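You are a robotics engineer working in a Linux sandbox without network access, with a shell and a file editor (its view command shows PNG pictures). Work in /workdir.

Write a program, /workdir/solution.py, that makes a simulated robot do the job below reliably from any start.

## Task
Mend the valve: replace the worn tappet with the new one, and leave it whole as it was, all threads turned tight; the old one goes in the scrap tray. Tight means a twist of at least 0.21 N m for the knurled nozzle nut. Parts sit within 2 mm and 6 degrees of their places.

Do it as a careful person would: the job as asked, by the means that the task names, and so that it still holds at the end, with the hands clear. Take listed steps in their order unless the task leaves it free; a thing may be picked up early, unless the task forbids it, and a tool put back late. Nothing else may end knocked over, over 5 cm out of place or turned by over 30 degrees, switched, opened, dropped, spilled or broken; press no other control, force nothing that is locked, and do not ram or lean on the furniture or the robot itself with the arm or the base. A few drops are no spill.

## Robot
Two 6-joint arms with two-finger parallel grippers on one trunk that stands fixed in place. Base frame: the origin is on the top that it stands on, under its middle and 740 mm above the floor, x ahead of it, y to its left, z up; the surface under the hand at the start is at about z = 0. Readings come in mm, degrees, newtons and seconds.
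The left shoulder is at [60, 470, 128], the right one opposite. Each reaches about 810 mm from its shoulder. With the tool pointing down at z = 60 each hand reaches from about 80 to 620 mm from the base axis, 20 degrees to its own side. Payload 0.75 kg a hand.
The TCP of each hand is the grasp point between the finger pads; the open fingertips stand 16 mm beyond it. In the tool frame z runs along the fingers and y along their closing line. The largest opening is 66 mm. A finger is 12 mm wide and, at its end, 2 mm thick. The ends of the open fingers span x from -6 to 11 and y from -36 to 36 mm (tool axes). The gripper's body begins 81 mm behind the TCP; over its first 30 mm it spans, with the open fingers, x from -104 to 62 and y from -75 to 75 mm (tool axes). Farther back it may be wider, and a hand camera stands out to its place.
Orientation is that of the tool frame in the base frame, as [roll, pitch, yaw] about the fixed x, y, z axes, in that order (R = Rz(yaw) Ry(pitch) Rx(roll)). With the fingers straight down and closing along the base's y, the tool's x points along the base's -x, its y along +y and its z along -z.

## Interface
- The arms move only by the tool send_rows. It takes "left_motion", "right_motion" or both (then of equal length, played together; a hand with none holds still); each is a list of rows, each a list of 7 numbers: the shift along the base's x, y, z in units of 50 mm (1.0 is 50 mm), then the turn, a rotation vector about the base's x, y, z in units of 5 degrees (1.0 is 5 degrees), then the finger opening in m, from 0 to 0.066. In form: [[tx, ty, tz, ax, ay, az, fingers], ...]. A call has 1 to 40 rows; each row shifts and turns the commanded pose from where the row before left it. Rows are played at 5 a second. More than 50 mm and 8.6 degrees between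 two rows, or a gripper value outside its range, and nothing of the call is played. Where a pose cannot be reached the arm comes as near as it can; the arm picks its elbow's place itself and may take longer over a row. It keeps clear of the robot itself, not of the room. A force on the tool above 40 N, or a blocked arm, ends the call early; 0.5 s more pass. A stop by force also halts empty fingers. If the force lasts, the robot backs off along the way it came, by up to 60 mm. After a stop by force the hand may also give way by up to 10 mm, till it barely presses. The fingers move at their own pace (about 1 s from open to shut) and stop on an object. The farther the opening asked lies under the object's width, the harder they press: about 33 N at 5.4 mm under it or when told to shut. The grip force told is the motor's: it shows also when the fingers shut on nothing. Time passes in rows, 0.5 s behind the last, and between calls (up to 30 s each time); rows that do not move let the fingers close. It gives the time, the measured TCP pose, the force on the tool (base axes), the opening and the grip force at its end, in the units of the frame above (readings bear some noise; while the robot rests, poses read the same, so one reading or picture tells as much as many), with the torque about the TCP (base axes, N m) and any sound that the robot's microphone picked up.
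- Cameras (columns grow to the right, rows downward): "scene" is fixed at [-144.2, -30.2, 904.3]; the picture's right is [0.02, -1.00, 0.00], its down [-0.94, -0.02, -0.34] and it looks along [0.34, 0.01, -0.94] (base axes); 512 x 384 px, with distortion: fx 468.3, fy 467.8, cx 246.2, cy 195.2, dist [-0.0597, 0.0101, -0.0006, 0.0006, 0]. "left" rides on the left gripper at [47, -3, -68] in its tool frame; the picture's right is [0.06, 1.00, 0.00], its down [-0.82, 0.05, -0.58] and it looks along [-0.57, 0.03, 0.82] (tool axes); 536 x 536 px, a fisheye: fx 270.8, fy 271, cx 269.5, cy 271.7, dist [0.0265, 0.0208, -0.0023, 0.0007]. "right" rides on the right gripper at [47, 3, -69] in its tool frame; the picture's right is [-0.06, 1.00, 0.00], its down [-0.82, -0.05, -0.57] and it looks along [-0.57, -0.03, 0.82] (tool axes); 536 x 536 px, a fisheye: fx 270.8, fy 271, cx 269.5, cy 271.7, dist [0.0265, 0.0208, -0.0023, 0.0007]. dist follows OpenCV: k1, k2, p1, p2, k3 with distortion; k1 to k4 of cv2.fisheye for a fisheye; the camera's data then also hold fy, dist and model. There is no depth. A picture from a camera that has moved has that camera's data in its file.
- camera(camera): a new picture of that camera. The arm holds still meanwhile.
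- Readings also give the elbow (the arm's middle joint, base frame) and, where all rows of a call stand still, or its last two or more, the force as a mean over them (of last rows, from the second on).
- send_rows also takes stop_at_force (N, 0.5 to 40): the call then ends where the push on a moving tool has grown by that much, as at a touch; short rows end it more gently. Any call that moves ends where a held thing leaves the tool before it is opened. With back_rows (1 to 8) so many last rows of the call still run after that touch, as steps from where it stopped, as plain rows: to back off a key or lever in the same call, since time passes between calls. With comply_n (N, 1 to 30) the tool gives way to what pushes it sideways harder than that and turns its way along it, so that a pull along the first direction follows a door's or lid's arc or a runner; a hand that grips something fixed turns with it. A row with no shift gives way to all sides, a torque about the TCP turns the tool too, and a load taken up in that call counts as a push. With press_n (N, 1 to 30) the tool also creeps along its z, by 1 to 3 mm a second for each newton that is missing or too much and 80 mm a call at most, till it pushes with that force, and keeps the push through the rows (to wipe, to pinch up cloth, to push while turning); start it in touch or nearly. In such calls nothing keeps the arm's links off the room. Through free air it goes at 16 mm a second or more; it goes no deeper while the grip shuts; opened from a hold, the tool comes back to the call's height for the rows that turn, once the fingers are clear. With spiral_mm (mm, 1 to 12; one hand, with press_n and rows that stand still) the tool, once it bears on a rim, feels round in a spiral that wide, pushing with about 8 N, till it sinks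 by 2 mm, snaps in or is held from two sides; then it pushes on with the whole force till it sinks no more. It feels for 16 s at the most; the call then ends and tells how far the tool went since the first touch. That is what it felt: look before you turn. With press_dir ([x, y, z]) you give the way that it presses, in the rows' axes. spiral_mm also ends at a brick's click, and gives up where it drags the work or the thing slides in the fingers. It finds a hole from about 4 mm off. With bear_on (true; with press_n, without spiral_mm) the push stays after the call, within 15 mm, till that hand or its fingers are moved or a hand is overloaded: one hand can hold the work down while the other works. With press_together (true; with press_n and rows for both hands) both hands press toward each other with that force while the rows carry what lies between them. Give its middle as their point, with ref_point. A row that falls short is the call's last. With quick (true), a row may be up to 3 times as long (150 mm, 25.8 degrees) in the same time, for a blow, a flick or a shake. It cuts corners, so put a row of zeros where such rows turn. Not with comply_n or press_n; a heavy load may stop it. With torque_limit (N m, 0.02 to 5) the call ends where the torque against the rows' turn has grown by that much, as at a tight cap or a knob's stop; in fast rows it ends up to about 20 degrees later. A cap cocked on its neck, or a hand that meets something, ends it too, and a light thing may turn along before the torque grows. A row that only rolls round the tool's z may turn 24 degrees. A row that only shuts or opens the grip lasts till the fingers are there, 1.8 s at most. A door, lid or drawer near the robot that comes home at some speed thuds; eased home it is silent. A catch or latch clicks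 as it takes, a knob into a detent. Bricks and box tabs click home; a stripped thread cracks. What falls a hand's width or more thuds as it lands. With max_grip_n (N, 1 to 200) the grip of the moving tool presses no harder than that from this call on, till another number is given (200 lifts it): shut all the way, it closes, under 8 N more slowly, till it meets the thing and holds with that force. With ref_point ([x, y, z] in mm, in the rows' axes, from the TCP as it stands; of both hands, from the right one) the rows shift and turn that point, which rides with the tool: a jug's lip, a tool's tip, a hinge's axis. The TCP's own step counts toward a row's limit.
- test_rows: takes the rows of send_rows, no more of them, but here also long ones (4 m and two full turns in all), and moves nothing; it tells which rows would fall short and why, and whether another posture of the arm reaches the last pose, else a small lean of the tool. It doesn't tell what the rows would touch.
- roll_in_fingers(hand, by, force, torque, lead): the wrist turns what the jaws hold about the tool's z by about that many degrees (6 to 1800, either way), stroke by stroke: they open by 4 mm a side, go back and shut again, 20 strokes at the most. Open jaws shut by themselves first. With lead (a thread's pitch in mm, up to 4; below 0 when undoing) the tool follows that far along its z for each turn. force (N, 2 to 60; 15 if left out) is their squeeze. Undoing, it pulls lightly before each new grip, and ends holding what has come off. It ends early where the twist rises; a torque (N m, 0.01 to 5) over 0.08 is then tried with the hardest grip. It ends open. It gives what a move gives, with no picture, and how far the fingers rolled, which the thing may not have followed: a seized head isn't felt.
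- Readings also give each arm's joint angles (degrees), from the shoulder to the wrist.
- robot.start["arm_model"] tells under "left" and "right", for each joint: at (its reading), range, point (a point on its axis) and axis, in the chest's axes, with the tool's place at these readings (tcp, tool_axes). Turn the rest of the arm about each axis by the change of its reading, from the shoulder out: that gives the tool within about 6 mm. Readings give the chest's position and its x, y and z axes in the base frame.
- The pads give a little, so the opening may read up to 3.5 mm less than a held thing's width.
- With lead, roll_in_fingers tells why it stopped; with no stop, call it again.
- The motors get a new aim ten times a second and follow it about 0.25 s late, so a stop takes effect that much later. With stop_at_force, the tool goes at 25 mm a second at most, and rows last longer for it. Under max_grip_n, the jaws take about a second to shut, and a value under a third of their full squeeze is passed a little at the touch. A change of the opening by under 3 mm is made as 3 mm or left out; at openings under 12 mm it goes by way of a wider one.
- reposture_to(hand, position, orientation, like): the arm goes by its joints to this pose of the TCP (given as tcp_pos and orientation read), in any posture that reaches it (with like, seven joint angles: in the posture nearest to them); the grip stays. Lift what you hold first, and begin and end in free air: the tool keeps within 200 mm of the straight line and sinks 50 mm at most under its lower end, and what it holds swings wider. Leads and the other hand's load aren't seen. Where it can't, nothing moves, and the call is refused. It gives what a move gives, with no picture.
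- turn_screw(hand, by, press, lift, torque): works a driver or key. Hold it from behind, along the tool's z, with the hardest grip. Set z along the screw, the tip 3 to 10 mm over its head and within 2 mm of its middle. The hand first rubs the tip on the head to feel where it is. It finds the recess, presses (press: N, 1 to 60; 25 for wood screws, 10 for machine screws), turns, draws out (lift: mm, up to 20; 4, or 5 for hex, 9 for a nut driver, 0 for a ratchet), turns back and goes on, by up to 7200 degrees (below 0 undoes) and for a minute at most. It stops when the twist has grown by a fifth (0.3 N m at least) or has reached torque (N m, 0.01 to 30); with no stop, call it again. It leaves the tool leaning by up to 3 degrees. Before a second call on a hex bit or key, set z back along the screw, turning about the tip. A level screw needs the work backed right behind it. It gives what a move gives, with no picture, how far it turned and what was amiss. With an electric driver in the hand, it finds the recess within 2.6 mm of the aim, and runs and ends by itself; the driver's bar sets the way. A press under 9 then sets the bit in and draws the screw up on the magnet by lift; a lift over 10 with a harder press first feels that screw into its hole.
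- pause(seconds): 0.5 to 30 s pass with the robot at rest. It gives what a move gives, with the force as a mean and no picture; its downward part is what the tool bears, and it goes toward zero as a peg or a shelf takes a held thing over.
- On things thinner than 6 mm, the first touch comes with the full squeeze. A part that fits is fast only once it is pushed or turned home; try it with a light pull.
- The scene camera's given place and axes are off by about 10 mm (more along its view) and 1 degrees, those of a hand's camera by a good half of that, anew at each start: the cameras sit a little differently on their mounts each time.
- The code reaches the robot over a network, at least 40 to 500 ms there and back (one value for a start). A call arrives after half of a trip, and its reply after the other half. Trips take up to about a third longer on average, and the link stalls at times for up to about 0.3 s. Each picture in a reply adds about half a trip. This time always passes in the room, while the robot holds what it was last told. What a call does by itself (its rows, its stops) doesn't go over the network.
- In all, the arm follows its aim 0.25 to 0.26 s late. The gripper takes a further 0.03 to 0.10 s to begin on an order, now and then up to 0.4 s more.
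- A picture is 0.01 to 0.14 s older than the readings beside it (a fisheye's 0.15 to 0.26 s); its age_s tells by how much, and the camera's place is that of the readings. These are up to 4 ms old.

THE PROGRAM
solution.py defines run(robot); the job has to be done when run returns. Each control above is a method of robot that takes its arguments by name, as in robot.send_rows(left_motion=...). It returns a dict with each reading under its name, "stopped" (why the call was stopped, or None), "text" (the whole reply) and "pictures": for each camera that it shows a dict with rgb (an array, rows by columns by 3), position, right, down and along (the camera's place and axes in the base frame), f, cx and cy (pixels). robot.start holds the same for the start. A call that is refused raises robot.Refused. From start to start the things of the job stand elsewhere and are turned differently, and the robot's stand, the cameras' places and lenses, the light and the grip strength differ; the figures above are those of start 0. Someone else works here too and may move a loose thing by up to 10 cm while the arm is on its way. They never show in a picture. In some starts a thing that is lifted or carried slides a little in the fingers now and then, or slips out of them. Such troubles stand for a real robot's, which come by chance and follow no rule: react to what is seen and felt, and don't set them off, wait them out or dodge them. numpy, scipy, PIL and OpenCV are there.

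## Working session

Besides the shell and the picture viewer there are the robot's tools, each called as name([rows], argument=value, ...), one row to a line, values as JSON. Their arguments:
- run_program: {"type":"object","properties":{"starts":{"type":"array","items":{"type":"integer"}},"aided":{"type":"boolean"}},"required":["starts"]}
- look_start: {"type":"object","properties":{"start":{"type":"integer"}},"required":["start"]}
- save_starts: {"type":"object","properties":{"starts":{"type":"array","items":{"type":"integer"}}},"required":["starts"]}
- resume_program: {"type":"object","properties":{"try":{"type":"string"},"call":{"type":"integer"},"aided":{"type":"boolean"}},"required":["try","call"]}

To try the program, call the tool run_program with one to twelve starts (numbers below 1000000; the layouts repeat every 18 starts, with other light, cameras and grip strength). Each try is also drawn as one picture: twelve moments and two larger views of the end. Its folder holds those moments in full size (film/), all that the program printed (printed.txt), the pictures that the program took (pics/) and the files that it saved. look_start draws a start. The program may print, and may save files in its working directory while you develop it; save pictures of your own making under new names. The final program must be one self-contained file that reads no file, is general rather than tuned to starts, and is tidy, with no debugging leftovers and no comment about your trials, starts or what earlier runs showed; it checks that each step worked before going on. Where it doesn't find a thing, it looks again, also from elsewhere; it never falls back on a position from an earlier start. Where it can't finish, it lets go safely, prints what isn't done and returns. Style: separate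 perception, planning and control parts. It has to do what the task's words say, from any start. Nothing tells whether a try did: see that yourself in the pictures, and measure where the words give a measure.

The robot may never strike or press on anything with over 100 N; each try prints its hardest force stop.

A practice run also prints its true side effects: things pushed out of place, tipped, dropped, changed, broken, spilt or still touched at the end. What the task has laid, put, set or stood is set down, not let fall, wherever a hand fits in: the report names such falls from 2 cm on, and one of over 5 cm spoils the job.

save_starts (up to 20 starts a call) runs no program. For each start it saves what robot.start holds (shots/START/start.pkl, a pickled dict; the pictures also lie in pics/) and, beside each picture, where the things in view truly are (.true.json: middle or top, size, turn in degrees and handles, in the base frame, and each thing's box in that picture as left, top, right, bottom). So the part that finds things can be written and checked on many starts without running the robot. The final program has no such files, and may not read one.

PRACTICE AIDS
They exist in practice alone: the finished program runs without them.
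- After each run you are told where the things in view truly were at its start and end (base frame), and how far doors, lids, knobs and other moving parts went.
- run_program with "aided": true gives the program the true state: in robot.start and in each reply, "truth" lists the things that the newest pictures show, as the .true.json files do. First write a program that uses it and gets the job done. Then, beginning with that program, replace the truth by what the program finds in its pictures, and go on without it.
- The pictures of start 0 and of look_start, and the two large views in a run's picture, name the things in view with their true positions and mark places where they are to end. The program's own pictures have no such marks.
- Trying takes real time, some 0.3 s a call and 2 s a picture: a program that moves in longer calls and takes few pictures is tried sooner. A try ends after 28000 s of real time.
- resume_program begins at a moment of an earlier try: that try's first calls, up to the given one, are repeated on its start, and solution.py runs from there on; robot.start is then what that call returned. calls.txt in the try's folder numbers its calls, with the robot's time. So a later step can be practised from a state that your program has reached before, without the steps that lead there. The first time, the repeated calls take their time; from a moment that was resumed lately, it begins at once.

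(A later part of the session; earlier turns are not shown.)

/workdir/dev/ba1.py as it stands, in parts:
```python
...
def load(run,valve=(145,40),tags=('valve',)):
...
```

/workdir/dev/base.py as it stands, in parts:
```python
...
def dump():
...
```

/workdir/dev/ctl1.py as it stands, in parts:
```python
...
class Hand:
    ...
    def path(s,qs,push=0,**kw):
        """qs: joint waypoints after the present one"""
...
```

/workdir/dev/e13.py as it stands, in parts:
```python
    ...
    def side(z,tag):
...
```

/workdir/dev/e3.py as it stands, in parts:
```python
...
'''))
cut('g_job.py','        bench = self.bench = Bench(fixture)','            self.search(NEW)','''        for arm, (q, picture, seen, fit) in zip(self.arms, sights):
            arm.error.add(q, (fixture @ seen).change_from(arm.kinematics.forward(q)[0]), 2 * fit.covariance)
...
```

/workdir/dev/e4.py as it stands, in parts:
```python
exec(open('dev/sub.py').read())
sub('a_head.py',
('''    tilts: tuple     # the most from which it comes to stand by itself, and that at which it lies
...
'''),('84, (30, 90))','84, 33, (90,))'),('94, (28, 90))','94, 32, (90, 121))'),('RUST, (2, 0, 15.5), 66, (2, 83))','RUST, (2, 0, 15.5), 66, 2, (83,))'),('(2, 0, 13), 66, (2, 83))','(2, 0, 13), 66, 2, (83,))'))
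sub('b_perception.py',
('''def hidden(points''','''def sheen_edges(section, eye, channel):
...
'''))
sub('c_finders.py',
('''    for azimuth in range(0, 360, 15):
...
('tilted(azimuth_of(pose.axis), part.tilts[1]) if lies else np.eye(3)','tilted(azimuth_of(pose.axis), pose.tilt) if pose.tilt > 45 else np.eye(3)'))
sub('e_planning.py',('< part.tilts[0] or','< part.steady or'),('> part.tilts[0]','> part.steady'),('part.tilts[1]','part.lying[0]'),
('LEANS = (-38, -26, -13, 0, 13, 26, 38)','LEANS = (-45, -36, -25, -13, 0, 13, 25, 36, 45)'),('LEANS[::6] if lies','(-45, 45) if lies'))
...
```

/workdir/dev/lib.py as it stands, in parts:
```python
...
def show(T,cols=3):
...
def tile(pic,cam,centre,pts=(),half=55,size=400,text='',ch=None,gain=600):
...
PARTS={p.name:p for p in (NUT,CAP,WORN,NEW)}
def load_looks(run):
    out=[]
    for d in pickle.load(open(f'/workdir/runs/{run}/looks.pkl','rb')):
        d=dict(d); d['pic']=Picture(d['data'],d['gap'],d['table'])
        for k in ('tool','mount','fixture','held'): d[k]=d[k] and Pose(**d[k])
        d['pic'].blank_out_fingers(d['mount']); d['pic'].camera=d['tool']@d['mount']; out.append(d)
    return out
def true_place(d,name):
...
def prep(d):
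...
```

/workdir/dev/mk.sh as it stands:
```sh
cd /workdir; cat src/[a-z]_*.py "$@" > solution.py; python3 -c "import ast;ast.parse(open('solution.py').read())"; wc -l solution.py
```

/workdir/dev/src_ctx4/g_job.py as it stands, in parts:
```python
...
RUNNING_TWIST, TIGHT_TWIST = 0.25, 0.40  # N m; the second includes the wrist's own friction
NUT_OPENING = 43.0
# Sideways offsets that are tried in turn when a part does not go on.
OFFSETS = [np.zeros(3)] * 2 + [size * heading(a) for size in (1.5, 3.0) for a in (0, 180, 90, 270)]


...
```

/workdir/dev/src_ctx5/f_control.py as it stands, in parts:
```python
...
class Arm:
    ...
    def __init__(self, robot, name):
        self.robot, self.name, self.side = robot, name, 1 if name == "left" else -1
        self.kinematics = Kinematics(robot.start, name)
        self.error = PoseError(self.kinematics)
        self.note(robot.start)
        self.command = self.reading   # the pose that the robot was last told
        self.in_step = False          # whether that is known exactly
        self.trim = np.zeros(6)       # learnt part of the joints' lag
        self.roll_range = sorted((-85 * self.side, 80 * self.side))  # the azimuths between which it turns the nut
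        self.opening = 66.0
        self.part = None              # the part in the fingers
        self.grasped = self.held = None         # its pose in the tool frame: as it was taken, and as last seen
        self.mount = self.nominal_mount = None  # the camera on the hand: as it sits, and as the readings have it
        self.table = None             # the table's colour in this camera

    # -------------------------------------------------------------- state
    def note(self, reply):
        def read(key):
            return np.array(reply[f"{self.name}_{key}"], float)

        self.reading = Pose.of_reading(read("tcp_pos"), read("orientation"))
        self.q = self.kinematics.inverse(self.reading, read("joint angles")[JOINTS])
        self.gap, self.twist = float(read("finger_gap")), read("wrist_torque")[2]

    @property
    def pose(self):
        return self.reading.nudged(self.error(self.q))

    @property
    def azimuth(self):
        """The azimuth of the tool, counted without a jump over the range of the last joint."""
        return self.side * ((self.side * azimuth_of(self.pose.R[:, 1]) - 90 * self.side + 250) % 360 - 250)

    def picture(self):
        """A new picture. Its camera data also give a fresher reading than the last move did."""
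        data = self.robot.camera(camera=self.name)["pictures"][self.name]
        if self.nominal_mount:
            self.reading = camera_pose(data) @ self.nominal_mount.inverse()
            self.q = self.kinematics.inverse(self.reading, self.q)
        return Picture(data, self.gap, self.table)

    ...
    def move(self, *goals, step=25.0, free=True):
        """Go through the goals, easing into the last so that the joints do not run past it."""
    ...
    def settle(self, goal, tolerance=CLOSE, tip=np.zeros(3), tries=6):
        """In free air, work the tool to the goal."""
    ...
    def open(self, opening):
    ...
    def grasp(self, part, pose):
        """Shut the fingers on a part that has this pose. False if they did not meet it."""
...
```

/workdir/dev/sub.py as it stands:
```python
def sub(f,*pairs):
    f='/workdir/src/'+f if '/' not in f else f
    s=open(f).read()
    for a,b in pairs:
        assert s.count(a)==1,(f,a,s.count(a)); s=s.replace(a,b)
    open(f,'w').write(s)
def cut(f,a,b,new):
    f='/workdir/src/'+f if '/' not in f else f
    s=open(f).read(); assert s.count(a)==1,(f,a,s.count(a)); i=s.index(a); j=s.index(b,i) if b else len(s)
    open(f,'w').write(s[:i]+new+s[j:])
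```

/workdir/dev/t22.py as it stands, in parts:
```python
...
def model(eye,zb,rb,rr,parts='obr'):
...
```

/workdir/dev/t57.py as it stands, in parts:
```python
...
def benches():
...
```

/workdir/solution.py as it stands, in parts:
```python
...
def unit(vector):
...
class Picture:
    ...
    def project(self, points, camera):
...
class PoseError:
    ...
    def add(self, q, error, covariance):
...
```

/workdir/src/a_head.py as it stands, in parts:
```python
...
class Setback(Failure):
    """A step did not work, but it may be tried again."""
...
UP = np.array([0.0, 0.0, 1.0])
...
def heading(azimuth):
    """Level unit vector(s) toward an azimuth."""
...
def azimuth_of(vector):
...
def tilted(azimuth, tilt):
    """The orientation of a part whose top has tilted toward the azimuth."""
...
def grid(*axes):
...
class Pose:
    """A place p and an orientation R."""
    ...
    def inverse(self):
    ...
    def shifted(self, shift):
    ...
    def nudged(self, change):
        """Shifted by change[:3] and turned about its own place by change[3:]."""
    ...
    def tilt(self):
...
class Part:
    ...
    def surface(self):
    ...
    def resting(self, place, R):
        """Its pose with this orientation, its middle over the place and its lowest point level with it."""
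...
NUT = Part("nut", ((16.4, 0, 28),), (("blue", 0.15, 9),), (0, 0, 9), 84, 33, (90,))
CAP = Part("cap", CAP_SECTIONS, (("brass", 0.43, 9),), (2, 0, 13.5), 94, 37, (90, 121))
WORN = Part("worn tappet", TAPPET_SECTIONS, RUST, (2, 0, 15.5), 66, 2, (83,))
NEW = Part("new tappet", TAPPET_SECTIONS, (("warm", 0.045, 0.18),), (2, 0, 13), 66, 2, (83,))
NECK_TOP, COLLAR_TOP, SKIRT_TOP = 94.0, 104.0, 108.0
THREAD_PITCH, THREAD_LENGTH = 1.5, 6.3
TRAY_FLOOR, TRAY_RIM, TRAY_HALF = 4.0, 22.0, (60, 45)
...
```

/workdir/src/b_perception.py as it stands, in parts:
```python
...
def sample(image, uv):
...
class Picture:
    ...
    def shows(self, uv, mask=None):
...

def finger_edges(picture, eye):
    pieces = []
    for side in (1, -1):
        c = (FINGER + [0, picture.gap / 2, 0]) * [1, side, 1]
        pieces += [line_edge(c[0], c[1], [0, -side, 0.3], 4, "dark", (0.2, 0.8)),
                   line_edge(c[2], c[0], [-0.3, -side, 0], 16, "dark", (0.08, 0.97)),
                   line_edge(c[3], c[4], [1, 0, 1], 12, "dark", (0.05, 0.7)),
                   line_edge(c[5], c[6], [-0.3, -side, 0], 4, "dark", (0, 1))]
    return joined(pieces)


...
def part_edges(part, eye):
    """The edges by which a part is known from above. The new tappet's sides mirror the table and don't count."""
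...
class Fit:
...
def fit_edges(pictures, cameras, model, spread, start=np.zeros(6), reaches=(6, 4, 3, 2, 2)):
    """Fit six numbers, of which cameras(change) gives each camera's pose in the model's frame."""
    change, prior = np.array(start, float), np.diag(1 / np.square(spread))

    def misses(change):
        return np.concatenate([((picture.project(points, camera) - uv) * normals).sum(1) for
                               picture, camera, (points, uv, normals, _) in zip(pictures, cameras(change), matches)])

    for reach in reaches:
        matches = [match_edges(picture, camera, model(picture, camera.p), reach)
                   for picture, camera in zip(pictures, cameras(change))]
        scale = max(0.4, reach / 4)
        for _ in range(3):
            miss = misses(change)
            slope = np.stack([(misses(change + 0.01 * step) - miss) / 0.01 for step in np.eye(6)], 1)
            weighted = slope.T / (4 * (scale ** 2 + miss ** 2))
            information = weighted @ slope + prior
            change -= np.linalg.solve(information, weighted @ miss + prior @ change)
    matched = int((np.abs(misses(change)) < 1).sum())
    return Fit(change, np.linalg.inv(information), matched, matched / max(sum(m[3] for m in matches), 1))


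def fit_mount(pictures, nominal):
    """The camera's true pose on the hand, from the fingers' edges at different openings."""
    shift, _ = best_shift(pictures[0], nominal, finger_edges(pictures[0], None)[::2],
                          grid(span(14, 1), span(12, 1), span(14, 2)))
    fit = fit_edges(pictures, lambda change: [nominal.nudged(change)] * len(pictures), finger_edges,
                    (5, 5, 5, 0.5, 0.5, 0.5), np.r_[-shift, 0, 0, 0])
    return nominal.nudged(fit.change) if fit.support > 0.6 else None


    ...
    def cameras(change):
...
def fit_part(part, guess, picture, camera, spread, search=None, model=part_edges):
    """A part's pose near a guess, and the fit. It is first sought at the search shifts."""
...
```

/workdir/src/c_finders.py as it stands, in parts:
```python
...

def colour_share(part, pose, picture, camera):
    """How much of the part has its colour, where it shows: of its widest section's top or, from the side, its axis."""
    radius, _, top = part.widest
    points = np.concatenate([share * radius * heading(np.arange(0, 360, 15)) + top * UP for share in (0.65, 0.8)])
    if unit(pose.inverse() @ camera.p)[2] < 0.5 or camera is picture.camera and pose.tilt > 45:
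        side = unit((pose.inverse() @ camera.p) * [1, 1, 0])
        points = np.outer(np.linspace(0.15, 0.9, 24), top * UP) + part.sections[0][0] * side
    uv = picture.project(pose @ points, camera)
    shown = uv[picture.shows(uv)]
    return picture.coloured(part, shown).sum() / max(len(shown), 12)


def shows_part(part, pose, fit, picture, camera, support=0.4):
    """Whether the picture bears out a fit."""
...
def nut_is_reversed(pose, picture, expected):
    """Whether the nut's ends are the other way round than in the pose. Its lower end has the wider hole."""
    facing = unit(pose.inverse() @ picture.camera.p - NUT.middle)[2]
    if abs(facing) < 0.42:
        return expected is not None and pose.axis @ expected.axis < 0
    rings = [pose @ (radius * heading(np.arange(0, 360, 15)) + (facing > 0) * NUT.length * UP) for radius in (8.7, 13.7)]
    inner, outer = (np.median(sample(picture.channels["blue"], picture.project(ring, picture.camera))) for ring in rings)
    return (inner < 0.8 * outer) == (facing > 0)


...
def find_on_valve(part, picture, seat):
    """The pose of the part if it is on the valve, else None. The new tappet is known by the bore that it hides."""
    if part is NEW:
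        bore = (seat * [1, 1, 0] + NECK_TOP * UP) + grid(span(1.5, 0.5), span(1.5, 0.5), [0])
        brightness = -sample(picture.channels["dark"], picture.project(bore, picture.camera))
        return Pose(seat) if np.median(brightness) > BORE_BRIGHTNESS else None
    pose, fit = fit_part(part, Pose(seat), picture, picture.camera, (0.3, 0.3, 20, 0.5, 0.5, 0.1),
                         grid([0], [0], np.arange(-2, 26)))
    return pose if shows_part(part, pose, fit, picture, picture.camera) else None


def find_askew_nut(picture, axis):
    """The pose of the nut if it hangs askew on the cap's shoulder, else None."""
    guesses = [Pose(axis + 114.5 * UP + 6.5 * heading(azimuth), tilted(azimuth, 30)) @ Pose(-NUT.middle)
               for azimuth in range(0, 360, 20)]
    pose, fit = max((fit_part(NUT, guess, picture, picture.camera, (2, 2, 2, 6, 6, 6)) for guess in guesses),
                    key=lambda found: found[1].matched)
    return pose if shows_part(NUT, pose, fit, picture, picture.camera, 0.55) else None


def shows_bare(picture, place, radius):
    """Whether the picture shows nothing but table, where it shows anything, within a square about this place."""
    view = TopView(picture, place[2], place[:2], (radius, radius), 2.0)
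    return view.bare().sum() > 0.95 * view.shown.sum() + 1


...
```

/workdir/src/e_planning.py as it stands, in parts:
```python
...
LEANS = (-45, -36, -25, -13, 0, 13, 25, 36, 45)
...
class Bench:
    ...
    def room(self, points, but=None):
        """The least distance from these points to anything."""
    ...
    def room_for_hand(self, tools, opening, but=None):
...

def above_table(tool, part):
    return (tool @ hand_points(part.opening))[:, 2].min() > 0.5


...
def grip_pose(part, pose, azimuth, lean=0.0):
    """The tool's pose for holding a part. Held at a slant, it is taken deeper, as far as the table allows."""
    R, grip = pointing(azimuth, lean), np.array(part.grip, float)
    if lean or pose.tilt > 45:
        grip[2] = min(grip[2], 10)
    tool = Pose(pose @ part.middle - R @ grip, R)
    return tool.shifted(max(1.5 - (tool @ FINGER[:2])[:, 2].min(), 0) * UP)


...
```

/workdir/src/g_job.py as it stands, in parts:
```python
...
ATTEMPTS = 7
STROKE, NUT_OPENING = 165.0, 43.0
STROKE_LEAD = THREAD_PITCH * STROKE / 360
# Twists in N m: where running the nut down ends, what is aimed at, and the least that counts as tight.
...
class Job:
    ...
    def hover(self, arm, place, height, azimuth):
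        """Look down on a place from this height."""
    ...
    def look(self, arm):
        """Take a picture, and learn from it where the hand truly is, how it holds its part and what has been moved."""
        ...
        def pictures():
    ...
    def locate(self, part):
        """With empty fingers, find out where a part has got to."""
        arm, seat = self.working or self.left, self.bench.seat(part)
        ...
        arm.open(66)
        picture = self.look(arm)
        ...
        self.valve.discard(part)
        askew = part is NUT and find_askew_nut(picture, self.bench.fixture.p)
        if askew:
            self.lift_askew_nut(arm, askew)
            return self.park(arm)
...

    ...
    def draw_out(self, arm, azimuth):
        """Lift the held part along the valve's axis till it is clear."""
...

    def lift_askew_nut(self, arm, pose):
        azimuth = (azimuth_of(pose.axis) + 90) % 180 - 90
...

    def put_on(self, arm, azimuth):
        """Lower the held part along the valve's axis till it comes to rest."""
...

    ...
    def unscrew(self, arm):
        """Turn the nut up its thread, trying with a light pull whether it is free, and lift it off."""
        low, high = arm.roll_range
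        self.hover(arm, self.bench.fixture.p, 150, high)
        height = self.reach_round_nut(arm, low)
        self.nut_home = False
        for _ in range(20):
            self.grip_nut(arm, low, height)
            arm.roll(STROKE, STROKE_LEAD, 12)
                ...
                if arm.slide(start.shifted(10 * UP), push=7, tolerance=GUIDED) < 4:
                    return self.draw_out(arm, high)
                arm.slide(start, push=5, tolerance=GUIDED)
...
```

```bash
cd /workdir && python3 - <<'E'
exec(open('dev/sub.py').read())
cut('c_finders.py','def find_askew_nut(','def shows_bare(','''def find_askew(part, picture, axis):
    """The pose of the nut or the cap if it hangs askew on the valve, else None."""
    aside, height = ASKEW[part]
    guesses = [Pose(axis + height * UP + aside * heading(azimuth), tilted(azimuth, 31)) @ Pose(-part.middle)
               for azimuth in range(0, 360, 20)]
    pose, fit = max((fit_part(part, guess, picture, picture.camera, (2, 2, 2, 6, 6, 6)) for guess in guesses),
                    key=lambda found: found[1].matched)
    return pose if shows_part(part, pose, fit, picture, picture.camera) else None


''')
sub('a_head.py',("THREAD_PITCH, THREAD_LENGTH =","ASKEW = {NUT: (6.5, 114.5), CAP: (4.6, 107.3)}  # its middle, aside and up, when it hangs on the edge below it\nTHREAD_PITCH, THREAD_LENGTH ="))
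sub('g_job.py',("askew = part is NUT and find_askew_nut(picture, self.bench.fixture.p)","askew = part in ASKEW and find_askew(part, picture, self.bench.fixture.p)"),("self.lift_askew_nut(arm, askew)","self.lift_askew(arm, part, askew)"))
cut('g_job.py','    def lift_askew_nut(','    def put_on(','''    def lift_askew(self, arm, part, pose):
        """Lift off a part that hangs askew on the valve, closing the fingers across its tilt."""
        azimuth = arm.side * ((arm.side * azimuth_of(pose.axis) + 110) % 180 - 110)
        grip = grip_pose(part, pose, azimuth)
        self.hover(arm, grip.p, grip.p[2] + 45, azimuth)
        arm.move(grip, step=10)
        arm.settle(grip)
        if not arm.grasp(part, pose):
            raise Setback(f"the {part.name} could not be grasped")
        arm.move(arm.pose.shifted(40 * UP), step=8)
        self.look(arm)

''')
sub('e_planning.py',("    if lean or pose.tilt > 45:\n","    if lean or pose.tilt > 15:\n"))
E
cat > dev/t58.py <<'E'
exec(open('/workdir/dev/t57.py').read().split('def work')[0])
def work(a):
    k,(b,new)=a; rng=np.random.default_rng(k); out=[]; b.loose={}
    for part in (NEW,CAP,NUT):
        n=0
        while n<8:
            pose=part.resting(b.fixture.p+rng.uniform(55,150)*heading(rng.uniform(0,360)),tilted(rng.uniform(0,360),part.lying[0]))
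            if b.room(pose@part.surface())<1: continue
            n+=1; res='none'
            for skew in (0,20,40,60,90):
                ok=False
                for az in {a for s in (skew,-skew) for a in azimuth_of(pose.axis)+s+np.array([0,180])}:
                    for lean in LEANS[::2]+(-13,13):
                        t=grip_pose(part,pose,az,lean); op=min(part.opening+skew/2.5,66)
                        if above_table(t,part) and b.room_for_hand([t.shifted(r*UP) for r in (0,40,100)],op+6,part)>2: ok=True; break
                    if ok: break
                if ok: res=skew; break
            out.append((part.name,res))
    return out
if __name__=='__main__':
    B=benches(); pickle.dump({k:0 for k in B},open('/tmp/x','wb'))
    with Pool(2) as P: R=P.map(work,list(B.items()))
    C=Counter(x for o in R for x in o)
    for n in ('new tappet','cap','nut'): print(n,{r:C[n,r] for r in (0,20,40,60,90,'none')})
E
time python3 dev/t58.py; cat > dev/t56.py <<'E'
exec(open('/workdir/dev/lib.py').read())
for d in [d for d in pickle.load(open(f'runs/040_start0/looks.pkl','rb')) if d['truth']['cap']['tilt']>20 and not d['part']][:3]:
    p=prep(d); pic=p['pic']; c=true_place(p,'cap'); pose=find_askew(CAP,pic,p['fixture'].p)
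    print(d['call'],pose and ((pose@(15*UP)-c),pose.tilt,azimuth_of(pose.axis),azimuth_of(c-p['fixture'].p)))
E
python3 dev/t56.py; n=$(grep -m1 "does not show" runs/040_start24/log.txt | awk '{print $1}'); W=150 sh dev/lg.sh 040_start24 $((n-3)) $((n+8)) "step|EXTRA|move" | head -20; grep -h "leant\|touch" runs/040_start2[34]/log.txt | head -3
```

```text
new tappet {0: 102, 20: 11, 40: 8, 60: 3, 90: 3, 'none': 17}
cap {0: 99, 20: 11, 40: 9, 60: 6, 90: 2, 'none': 17}
nut {0: 110, 20: 6, 40: 5, 60: 6, 90: 2, 'none': 15}
217 (array([ 0.62, -1.11, -1.3 ]), np.float64(35.85880855621486), np.float64(55.1073239403498), np.float64(63.49557101721021))
219 (array([-2.13, -0.55, -1.5 ]), np.float64(32.37335601608657), np.float64(74.10170015322461), np.float64(63.49557101721021))
221 (array([-2.02, -0.56, -1.35]), np.float64(30.847898527527267), np.float64(70.68817544156381), np.float64(63.49557101721021))
134 look #13 [0.02 -0.22 -0.06 -0.02 0.07 -0.02] 112 0.93 r F[0.5 7.3 3.3] T-0.01 tcp[97.1 40.1 181.4] tilt[-0.1 0.6] az-0
136 move 1 [-1.0 0.3 0.9 0.1 0.0 -0.1] r F[0.0 1.0 2.7] T-0.03 tcp[98.0 39.7 143.6] tilt[0.0 -0.1] az0
137 look #14 [-0.75 0.36 0.74 0.07 -0.28 -0.05] 111 0.95 r F[0.0 1.0 2.7] T-0.03 tcp[97.9 39.9 143.6] tilt[0.1 -0.1] az0
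137 fit worn tappet [0.1 -0.3 4.4 0.0 -0.2 0.] 20 0.4
137 on_valve worn tappet None true 66.0
137 raises Setback('the worn tappet does not show on the valve')
137 recover worn tappet
137 locate worn tappet
138 move 1 [-1.8 0.1 -0.1 -0.0 -0.0 0.3] r F[0.0 13.3 2.8] T0.02 tcp[96.8 39.9 165.1] tilt[-0.0 0.] az-0
140 look #15 [0.25 0.14 0.27 -0.05 0.08 -0.05] 109 0.92 r F[0.9 9.2 0.7] T0.0 tcp[97.0 39.8 165.3] tilt[0.1 0.] az-0
140 fit worn tappet [0.0 -0.5 2.0 -0.0 0.1 0.] 34 0.71
140 on_valve worn tappet 68.0 true 66.0
140 take_off right worn tappet
141 move 1 [-0.8 0.3 0.6 -0.0 0.2 0.] r F[0.1 14.7 2.6] T0.03 tcp[97.8 39.7 173.9] tilt[0.2 0.] az-0
142 look #16 [0.34 0.51 0.69 0.09 0.08 -0.02] 108 0.9 r F[0.1 14.7 2.6] T0.03 tcp[97.6 39.6 173.8] tilt[0.2 -0.] az-0
144 move 1 [0.1 1.4 2.1 0.3 -0.0 0.1] r F[0.8 2.1 2.9] T-0.03 tcp[96.9 38.7 142.4] tilt[-0.0 -0.3] az-0
145 look #17 [-0.07 0.15 0.91 0.08 -0.11 -0.] 110 0.94 r F[0.8 2.1 2.9] T-0.03 tcp[96.7 38.7 142.1] tilt[0.0 -0.3] az-0
145 fit worn tappet [0.0 -0.3 1.2 0.3 -0.0 0.] 27 0.52
145 on_valve worn tappet 67.2 true 66.0
145 fit worn tappet [1.2 -0.5 -0.0 0.0 -0.1 -0.] 27 0.53
real	0m19.113s
user	0m33.297s
sys	0m0.605s
```

```bash
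cd /workdir && cat > dev/t59.py <<'E'
exec(open('/workdir/dev/lib.py').read())
import os
from multiprocessing import Pool
def work(run):
    R=[]
    if not os.path.exists(f'runs/{run}/looks.pkl'): return R
    for i,d in enumerate(pickle.load(open(f'runs/{run}/looks.pkl','rb'))):
        if d['V'] is None or d['part']: continue
        tool=Pose(**d['tool']); fx=Pose(**d['fixture']); T=d['truth']
        if np.linalg.norm((tool.p-fx.p)[:2])>8 or tool.p[2]>170: continue
        on=lambda n: n in T and np.linalg.norm(np.subtract(T[n]['centre'],d['V'])[:2])<3 and T[n]['tilt']<4
        top=NUT if on('nut') else CAP if on('cap') else WORN if on('worn tappet') else None
        if not top: continue
        p=prep(d); pic=p['pic']; seat=fx.p+top.seat*UP
        pose,fit=fit_part(top,Pose(seat),pic,pic.camera,(0.3,0.3,20,0.5,0.5,0.1),grid([0],[0],np.arange(-2,26)))
        R.append((top.name,fit.support,fit.matched,colour_share(top,pose,pic,pic.camera),pose.p[2]-(T[top.name]['centre'][2]-top.length/2),run,i,tool.p[2]))
    return R
if __name__=='__main__':
    with Pool(2) as P: R=sum(P.map(work,[r for r in sorted(os.listdir('runs')) if r[:3] in ('032','033','037','038','039','040')]),[])
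    for n in ('nut','cap','worn tappet'):
        X=np.array([r[1:5] for r in R if r[0]==n]); print(n,len(X)); print(np.percentile(X,[0,2,10,50,98,100],axis=0).T)
    W=sorted([r for r in R if r[0]=='worn tappet'],key=lambda r:r[1])[:4]+sorted([r for r in R if r[0]=='cap'],key=lambda r:r[1])[:2]; T=[]
    for r in W:
        d=pickle.load(open(f'runs/{r[5]}/looks.pkl','rb'))[r[6]]; p=prep(d); pic=p['pic']; part=PARTS[r[0]]; q=Pose(p['fixture'].p+part.seat*UP)
        for ch in (None,part.channel if part is WORN else 'gold'): T.append(tile(pic,pic.camera,p['fixture'].p+100*UP,[q@part_edges(part,q.inverse()@pic.camera.p).points] if ch else [],50,210,f'{r[1]:.2f} z{r[7]:.0f}',ch,400))
    show(T,6)
E
python3 dev/t59.py
```

```text
nut 219
[[  0.67   0.71   0.79   0.88   0.97   0.99]
 [ 70.    74.36  83.    92.   101.92 104.  ]
 [  1.     1.     1.     1.     1.     1.  ]
 [ -0.66  -0.31  -0.12   0.14   1.05   1.67]]
cap 85
[[ 0.    0.    0.51  0.63  0.74  0.75]
 [ 0.    0.   41.4  51.   60.   61.  ]
 [ 0.    0.    0.62  0.67  0.69  0.71]
 [-5.95 -1.59 -1.08  0.13  2.13 26.69]]
worn tappet 43
[[ 0.4   0.45  0.52  0.62  0.72  0.76]
 [20.   22.52 25.2  31.   36.32 38.  ]
 [ 0.75  0.78  0.86  0.92  0.96  1.  ]
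 [-2.05 -1.1  -0.22  0.8   3.68  4.35]]
```

View /workdir/view/a.png

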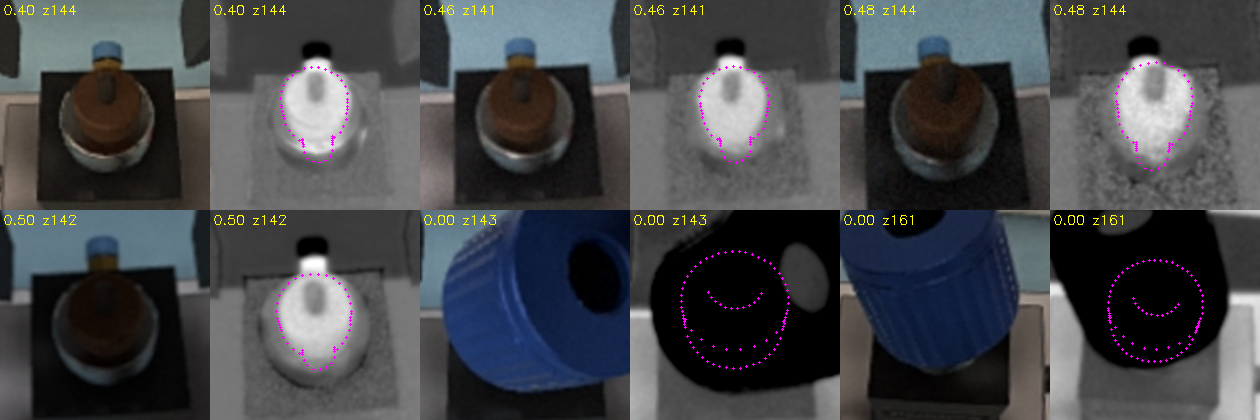

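```bash
cd /workdir && python3 - <<'E'
exec(open('dev/sub.py').read())
sub('c_finders.py',('''    """The pose of the part if it is on the valve, else None. The new tappet is known by the bore that it hides."""
''','''    """The pose of the part if it is on the valve, else None.

    The worn tappet is known there by its rust, the new one by the dark bore that it hides.
    """
    if part is WORN:
        return Pose(seat) if colour_share(part, Pose(seat), picture, picture.camera) > 0.45 else None
'''))
s=open('dev/t59.py').read()
s=s[:s.index("        top=NUT")]+'''        if on('nut') or on('cap') or T['nut']['centre'][2]>50: continue
        p=prep(d); pic=p['pic']; seat=fx.p+WORN.seat*UP
        R.append(('worn' if on('worn tappet') else 'new' if on('new tappet') else 'empty',colour_share(WORN,Pose(seat),pic,pic.camera)))
    return R
if __name__=='__main__':
    with Pool(2) as P: R=sum(P.map(work,[r for r in sorted(os.listdir('runs')) if '030'<=r[:3]]),[])
    for n in ('worn','new','empty'):
        X=[r[1] for r in R if r[0]==n]; X and print(n,len(X),np.percentile(X,[0,2,10,50,98,100]))
'''
open('dev/t60.py','w').write(s)
E
python3 dev/t60.py
```

```text
worn 70 [0.83 0.85 0.88 0.92 0.96 0.96]
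new 64 [0. 0. 0. 0. 0. 0.]
empty 49 [0. 0. 0. 0. 0. 0.]
```

```bash
cd /workdir && python3 - <<'E'
exec(open('dev/sub.py').read())
cut('c_finders.py','def colour_share(','    uv = picture.project(pose @ points','''def colour_share(part, pose, picture, camera):
    """How much of the part has its colour, where it shows: of its widest section's top, or else of its side."""
    radius, _, top = part.widest
    eye = pose.inverse() @ camera.p
    if unit(eye)[2] < 0.5 or 45 < pose.tilt < 150:
        points = np.outer(np.linspace(0.15, 0.9, 24), top * UP) + part.sections[0][0] * heading(azimuth_of(eye))
    else:
        points = np.concatenate([share * radius * heading(np.arange(0, 360, 15)) + top * UP for share in (0.65, 0.8)])
''')
E
sh dev/mk.sh; python3 -m pyflakes solution.py 2>&1 | head; awk 'length>120 {print FILENAME": "FNR": "length}' src/*.py; python3 - <<'E'
import ast,re,collections
s=open('/workdir/solution.py').read(); t=ast.parse(s)
words=collections.Counter(re.findall(r'[A-Za-z_]\w*',s))
names=set()
for n in ast.walk(t):
    if isinstance(n,(ast.FunctionDef,ast.ClassDef)): names.add(n.name)
    if isinstance(n,ast.Name) and isinstance(n.ctx,ast.Store): names.add(n.id)
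    if isinstance(n,ast.Attribute) and isinstance(n.ctx,ast.Store): names.add(n.attr)
    if isinstance(n,ast.arg): names.add(n.arg)
    if isinstance(n,ast.alias): names.add(n.asname or n.name)
print([n for n in names if words[n]<2])
for f in ast.walk(t):
    if isinstance(f,ast.FunctionDef):
        st={n.id for n in ast.walk(f) if isinstance(n,ast.Name) and isinstance(n.ctx,ast.Store)}|{a.arg for a in f.args.args}
        ld={n.id for n in ast.walk(f) if isinstance(n,ast.Name) and isinstance(n.ctx,ast.Load)}
        if st-ld-{'_','self'}: print(f.name,st-ld-{'_','self'})
E
grep -n "outside\|mask=None\|\.merit\|\.room\b" solution.py | grep -v "bench.room" | head -20
```

```text
1857 solution.py
python3.13: No module named pyflakes
src/c_finders.py: 155: 121
src/c_finders.py: 156: 121
['__add__', '__call__', '__matmul__']
finger_edges {'eye'}
227:# Pixels by which a colour's edge shows outside its place.
280:        self.outside = np.hypot(columns - data["cx"], rows - data["cy"]) > 1.09 * data["f"]
281:        self.outside[:5] = self.outside[-5:] = self.outside[:, :5] = self.outside[:, -5:] = True
282:        self.blind = self.outside
293:    def shows(self, uv, mask=None):
444:    """Those edges just outside which none of the sections shows."""
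984:        return self.room(np.concatenate([tool @ points for tool in tools]), but)
1039:            grips[-1].merit -= 2 * abs(upright_lean(tool.inverse() @ pose))
1040:    return sorted((grip for grip in grips if grip.room > 2), key=lambda grip: -grip.merit)
1067:        for approach in sorted((a for a in approaches if a.room > 15), key=lambda approach: -approach.merit):
1072:            if grips and grips[0].room > 12 and grips[0].tool.axis @ left.axis < 0:
1084:    return sorted(approaches, key=lambda approach: -approach.merit)
```

```bash
cd /workdir && python3 - <<'E'
exec(open('dev/sub.py').read())
sub('b_perception.py',('''        self.outside = np.hypot(columns - data["cx"], rows - data["cy"]) > 1.09 * data["f"]
        self.outside[:5] = self.outside[-5:] = self.outside[:, :5] = self.outside[:, -5:] = True
        self.blind = self.outside
''','''        self.blind = np.hypot(columns - data["cx"], rows - data["cy"]) > 1.09 * data["f"]
        self.blind[:5] = self.blind[-5:] = self.blind[:, :5] = self.blind[:, -5:] = True
'''),('''    def shows(self, uv, mask=None):
        mask = self.blind if mask is None else mask
        index = np.clip(np.round(uv).astype(int), 0, np.array(mask.shape[::-1]) - 1)
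        return ~mask[index[..., 1], index[..., 0]]
''','''    def shows(self, uv):
        index = np.clip(np.round(uv).astype(int), 0, np.array(self.blind.shape[::-1]) - 1)
        return ~self.blind[index[..., 1], index[..., 0]]
'''),("def finger_edges(picture, eye):","def finger_edges(picture):"),("finger_edges(pictures[0], None)[::2]","finger_edges(pictures[0])[::2]"),
('''    fit = fit_edges(pictures, lambda change: [nominal.nudged(change)] * len(pictures), finger_edges,
                    (5, 5, 5, 0.5, 0.5, 0.5), np.r_[-shift, 0, 0, 0])''','''    fit = fit_edges(pictures, lambda change: [nominal.nudged(change)] * len(pictures),
                    lambda picture, _: finger_edges(picture), (5, 5, 5, 0.5, 0.5, 0.5), np.r_[-shift, 0, 0, 0])'''),
('''    """Fit six numbers, of which cameras(change) gives each camera's pose in the model's frame."""''',
'''    """Fit six numbers, of about this spread, so that the edges of model(picture, eye) fall on the pictures' edges.

    cameras(change) gives each camera's pose in the model's frame for these numbers.
    """'''))
sub('c_finders.py',('''    rings = [pose @ (radius * heading(np.arange(0, 360, 15)) + (facing > 0) * NUT.length * UP) for radius in (8.7, 13.7)]
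    inner, outer = (np.median(sample(picture.channels["blue"], picture.project(ring, picture.camera))) for ring in rings)
''','''    rings = np.multiply.outer([8.7, 13.7], heading(np.arange(0, 360, 15))) + (facing > 0) * NUT.length * UP
    inner, outer = np.median(sample(picture.channels["blue"], picture.project(pose @ rings, picture.camera)), axis=1)
'''))
sub('e_planning.py',('''def above_table(tool, part):
''','''def above_table(tool, part):
    """Whether the whole hand, open for the part, stays off the table."""
'''))
sub('f_control.py',('''        self.command = self.reading   # the pose that the robot was last told
        self.in_step = False          # whether that is known exactly
        self.trim = np.zeros(6)       # learnt part of the joints' lag
        self.roll_range = sorted((-85 * self.side, 80 * self.side))  # the azimuths between which it turns the nut
        self.opening = 66.0
        self.part = None              # the part in the fingers
        self.grasped = self.held = None         # its pose in the tool frame: as it was taken, and as last seen
        self.mount = self.nominal_mount = None  # the camera on the hand: as it sits, and as the readings have it
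        self.table = None             # the table's colour in this camera
''','''        self.command = self.reading             # the pose that the robot was last told
        self.in_step = False                    # whether that is known exactly
        self.trim = np.zeros(6)                 # learnt part of the joints' lag
        self.opening = 66.0                     # what the fingers were last told
        self.part = None                        # the part in the fingers
        self.grasped = self.held = None         # its pose in the tool frame: as it was taken, and as last seen
        self.mount = self.nominal_mount = None  # the camera on the hand: as it sits, and as the readings have it
        self.table = None                       # the table's colour in this camera
'''))
s=open('src/g_job.py').read()
s=s.replace("STROKE, NUT_OPENING = 165.0, 43.0\n","NUT_OPENING = 43.0\nSTROKE_LOW, STROKE_HIGH = -85.0, 80.0  # the azimuths between which the left hand turns the nut\nSTROKE = STROKE_HIGH - STROKE_LOW\n")
s=s.replace("        low, high = arm.roll_range\n","").replace("150, high)","150, STROKE_HIGH)").replace("(arm, low)","(arm, STROKE_LOW)").replace("(arm, low, height)","(arm, STROKE_LOW, height)").replace("draw_out(arm, high)","draw_out(arm, STROKE_HIGH)")
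open('src/g_job.py','w').write(s)
E
grep -n "roll_range" src/*.py
```

```text
src/g_job.py:398:            self.grip_nut(arm, arm.roll_range[1], height)
src/g_job.py:458:            height = self.reach_round_nut(arm, arm.roll_range[1])
src/g_job.py:459:            self.grip_nut(arm, arm.roll_range[1], height)
src/g_job.py:462:            self.put_on(arm, arm.roll_range[1])
```

```bash
cd /workdir && python3 - <<'E'
exec(open('dev/sub.py').read())
sub('g_job.py',("NUT_OPENING = 43.0\nSTROKE_LOW, STROKE_HIGH = -85.0, 80.0  # the azimuths between which the left hand turns the nut\nSTROKE = STROKE_HIGH - STROKE_LOW\n","STROKE, NUT_OPENING = 165.0, 43.0\n"),
("        self.hover(arm, self.bench.fixture.p, 150, STROKE_HIGH)\n","        low, high = arm.roll_range\n        self.hover(arm, self.bench.fixture.p, 150, high)\n"),("(arm, STROKE_LOW)","(arm, low)"),("(arm, STROKE_LOW, height)","(arm, low, height)"),("draw_out(arm, STROKE_HIGH)","draw_out(arm, high)"))
sub('f_control.py',('''    def picture(self):''','''    @property
    def roll_range(self):
        """The azimuths between which this hand turns the nut."""
        return sorted((-85 * self.side, 80 * self.side))

    def picture(self):'''))
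E
sh dev/mk.sh; awk 'length>120' solution.py; python3 dev/t45.py | grep -E "nut', 't[14]|cap', 't3" | cut -c1-200; cp solution.py dev/solution_041.py
```

```text
1863 solution.py
('cap', 't3', 121) 99:-177 104:-175 106:-175 109:-174 124:-167 127:-167 141:T90 146:none 169:-177 170:-174 174:-177 192:-177 197:-176 205:-177 213:-176 215:-176 263:-177 263:-178 268:T0 300:T90 372:T0
('nut', 't1', 90) 144:none 152:-156 153:-158 163:24 166:-157 204:-157 206:-156 208:-156 228:23 232:23 257:-156 258:-157 260:-155 264:22 270:24 273:21 277:-158 301:-159 304:-156 304:22 308:19 313:21 31
('nut', 't4', 90) 148:-45 157:135 168:none 168:none 192:134 196:-46 217:-45 232:-44 250:-44 270:135 362:136 362:134 363:-44 364:136
```

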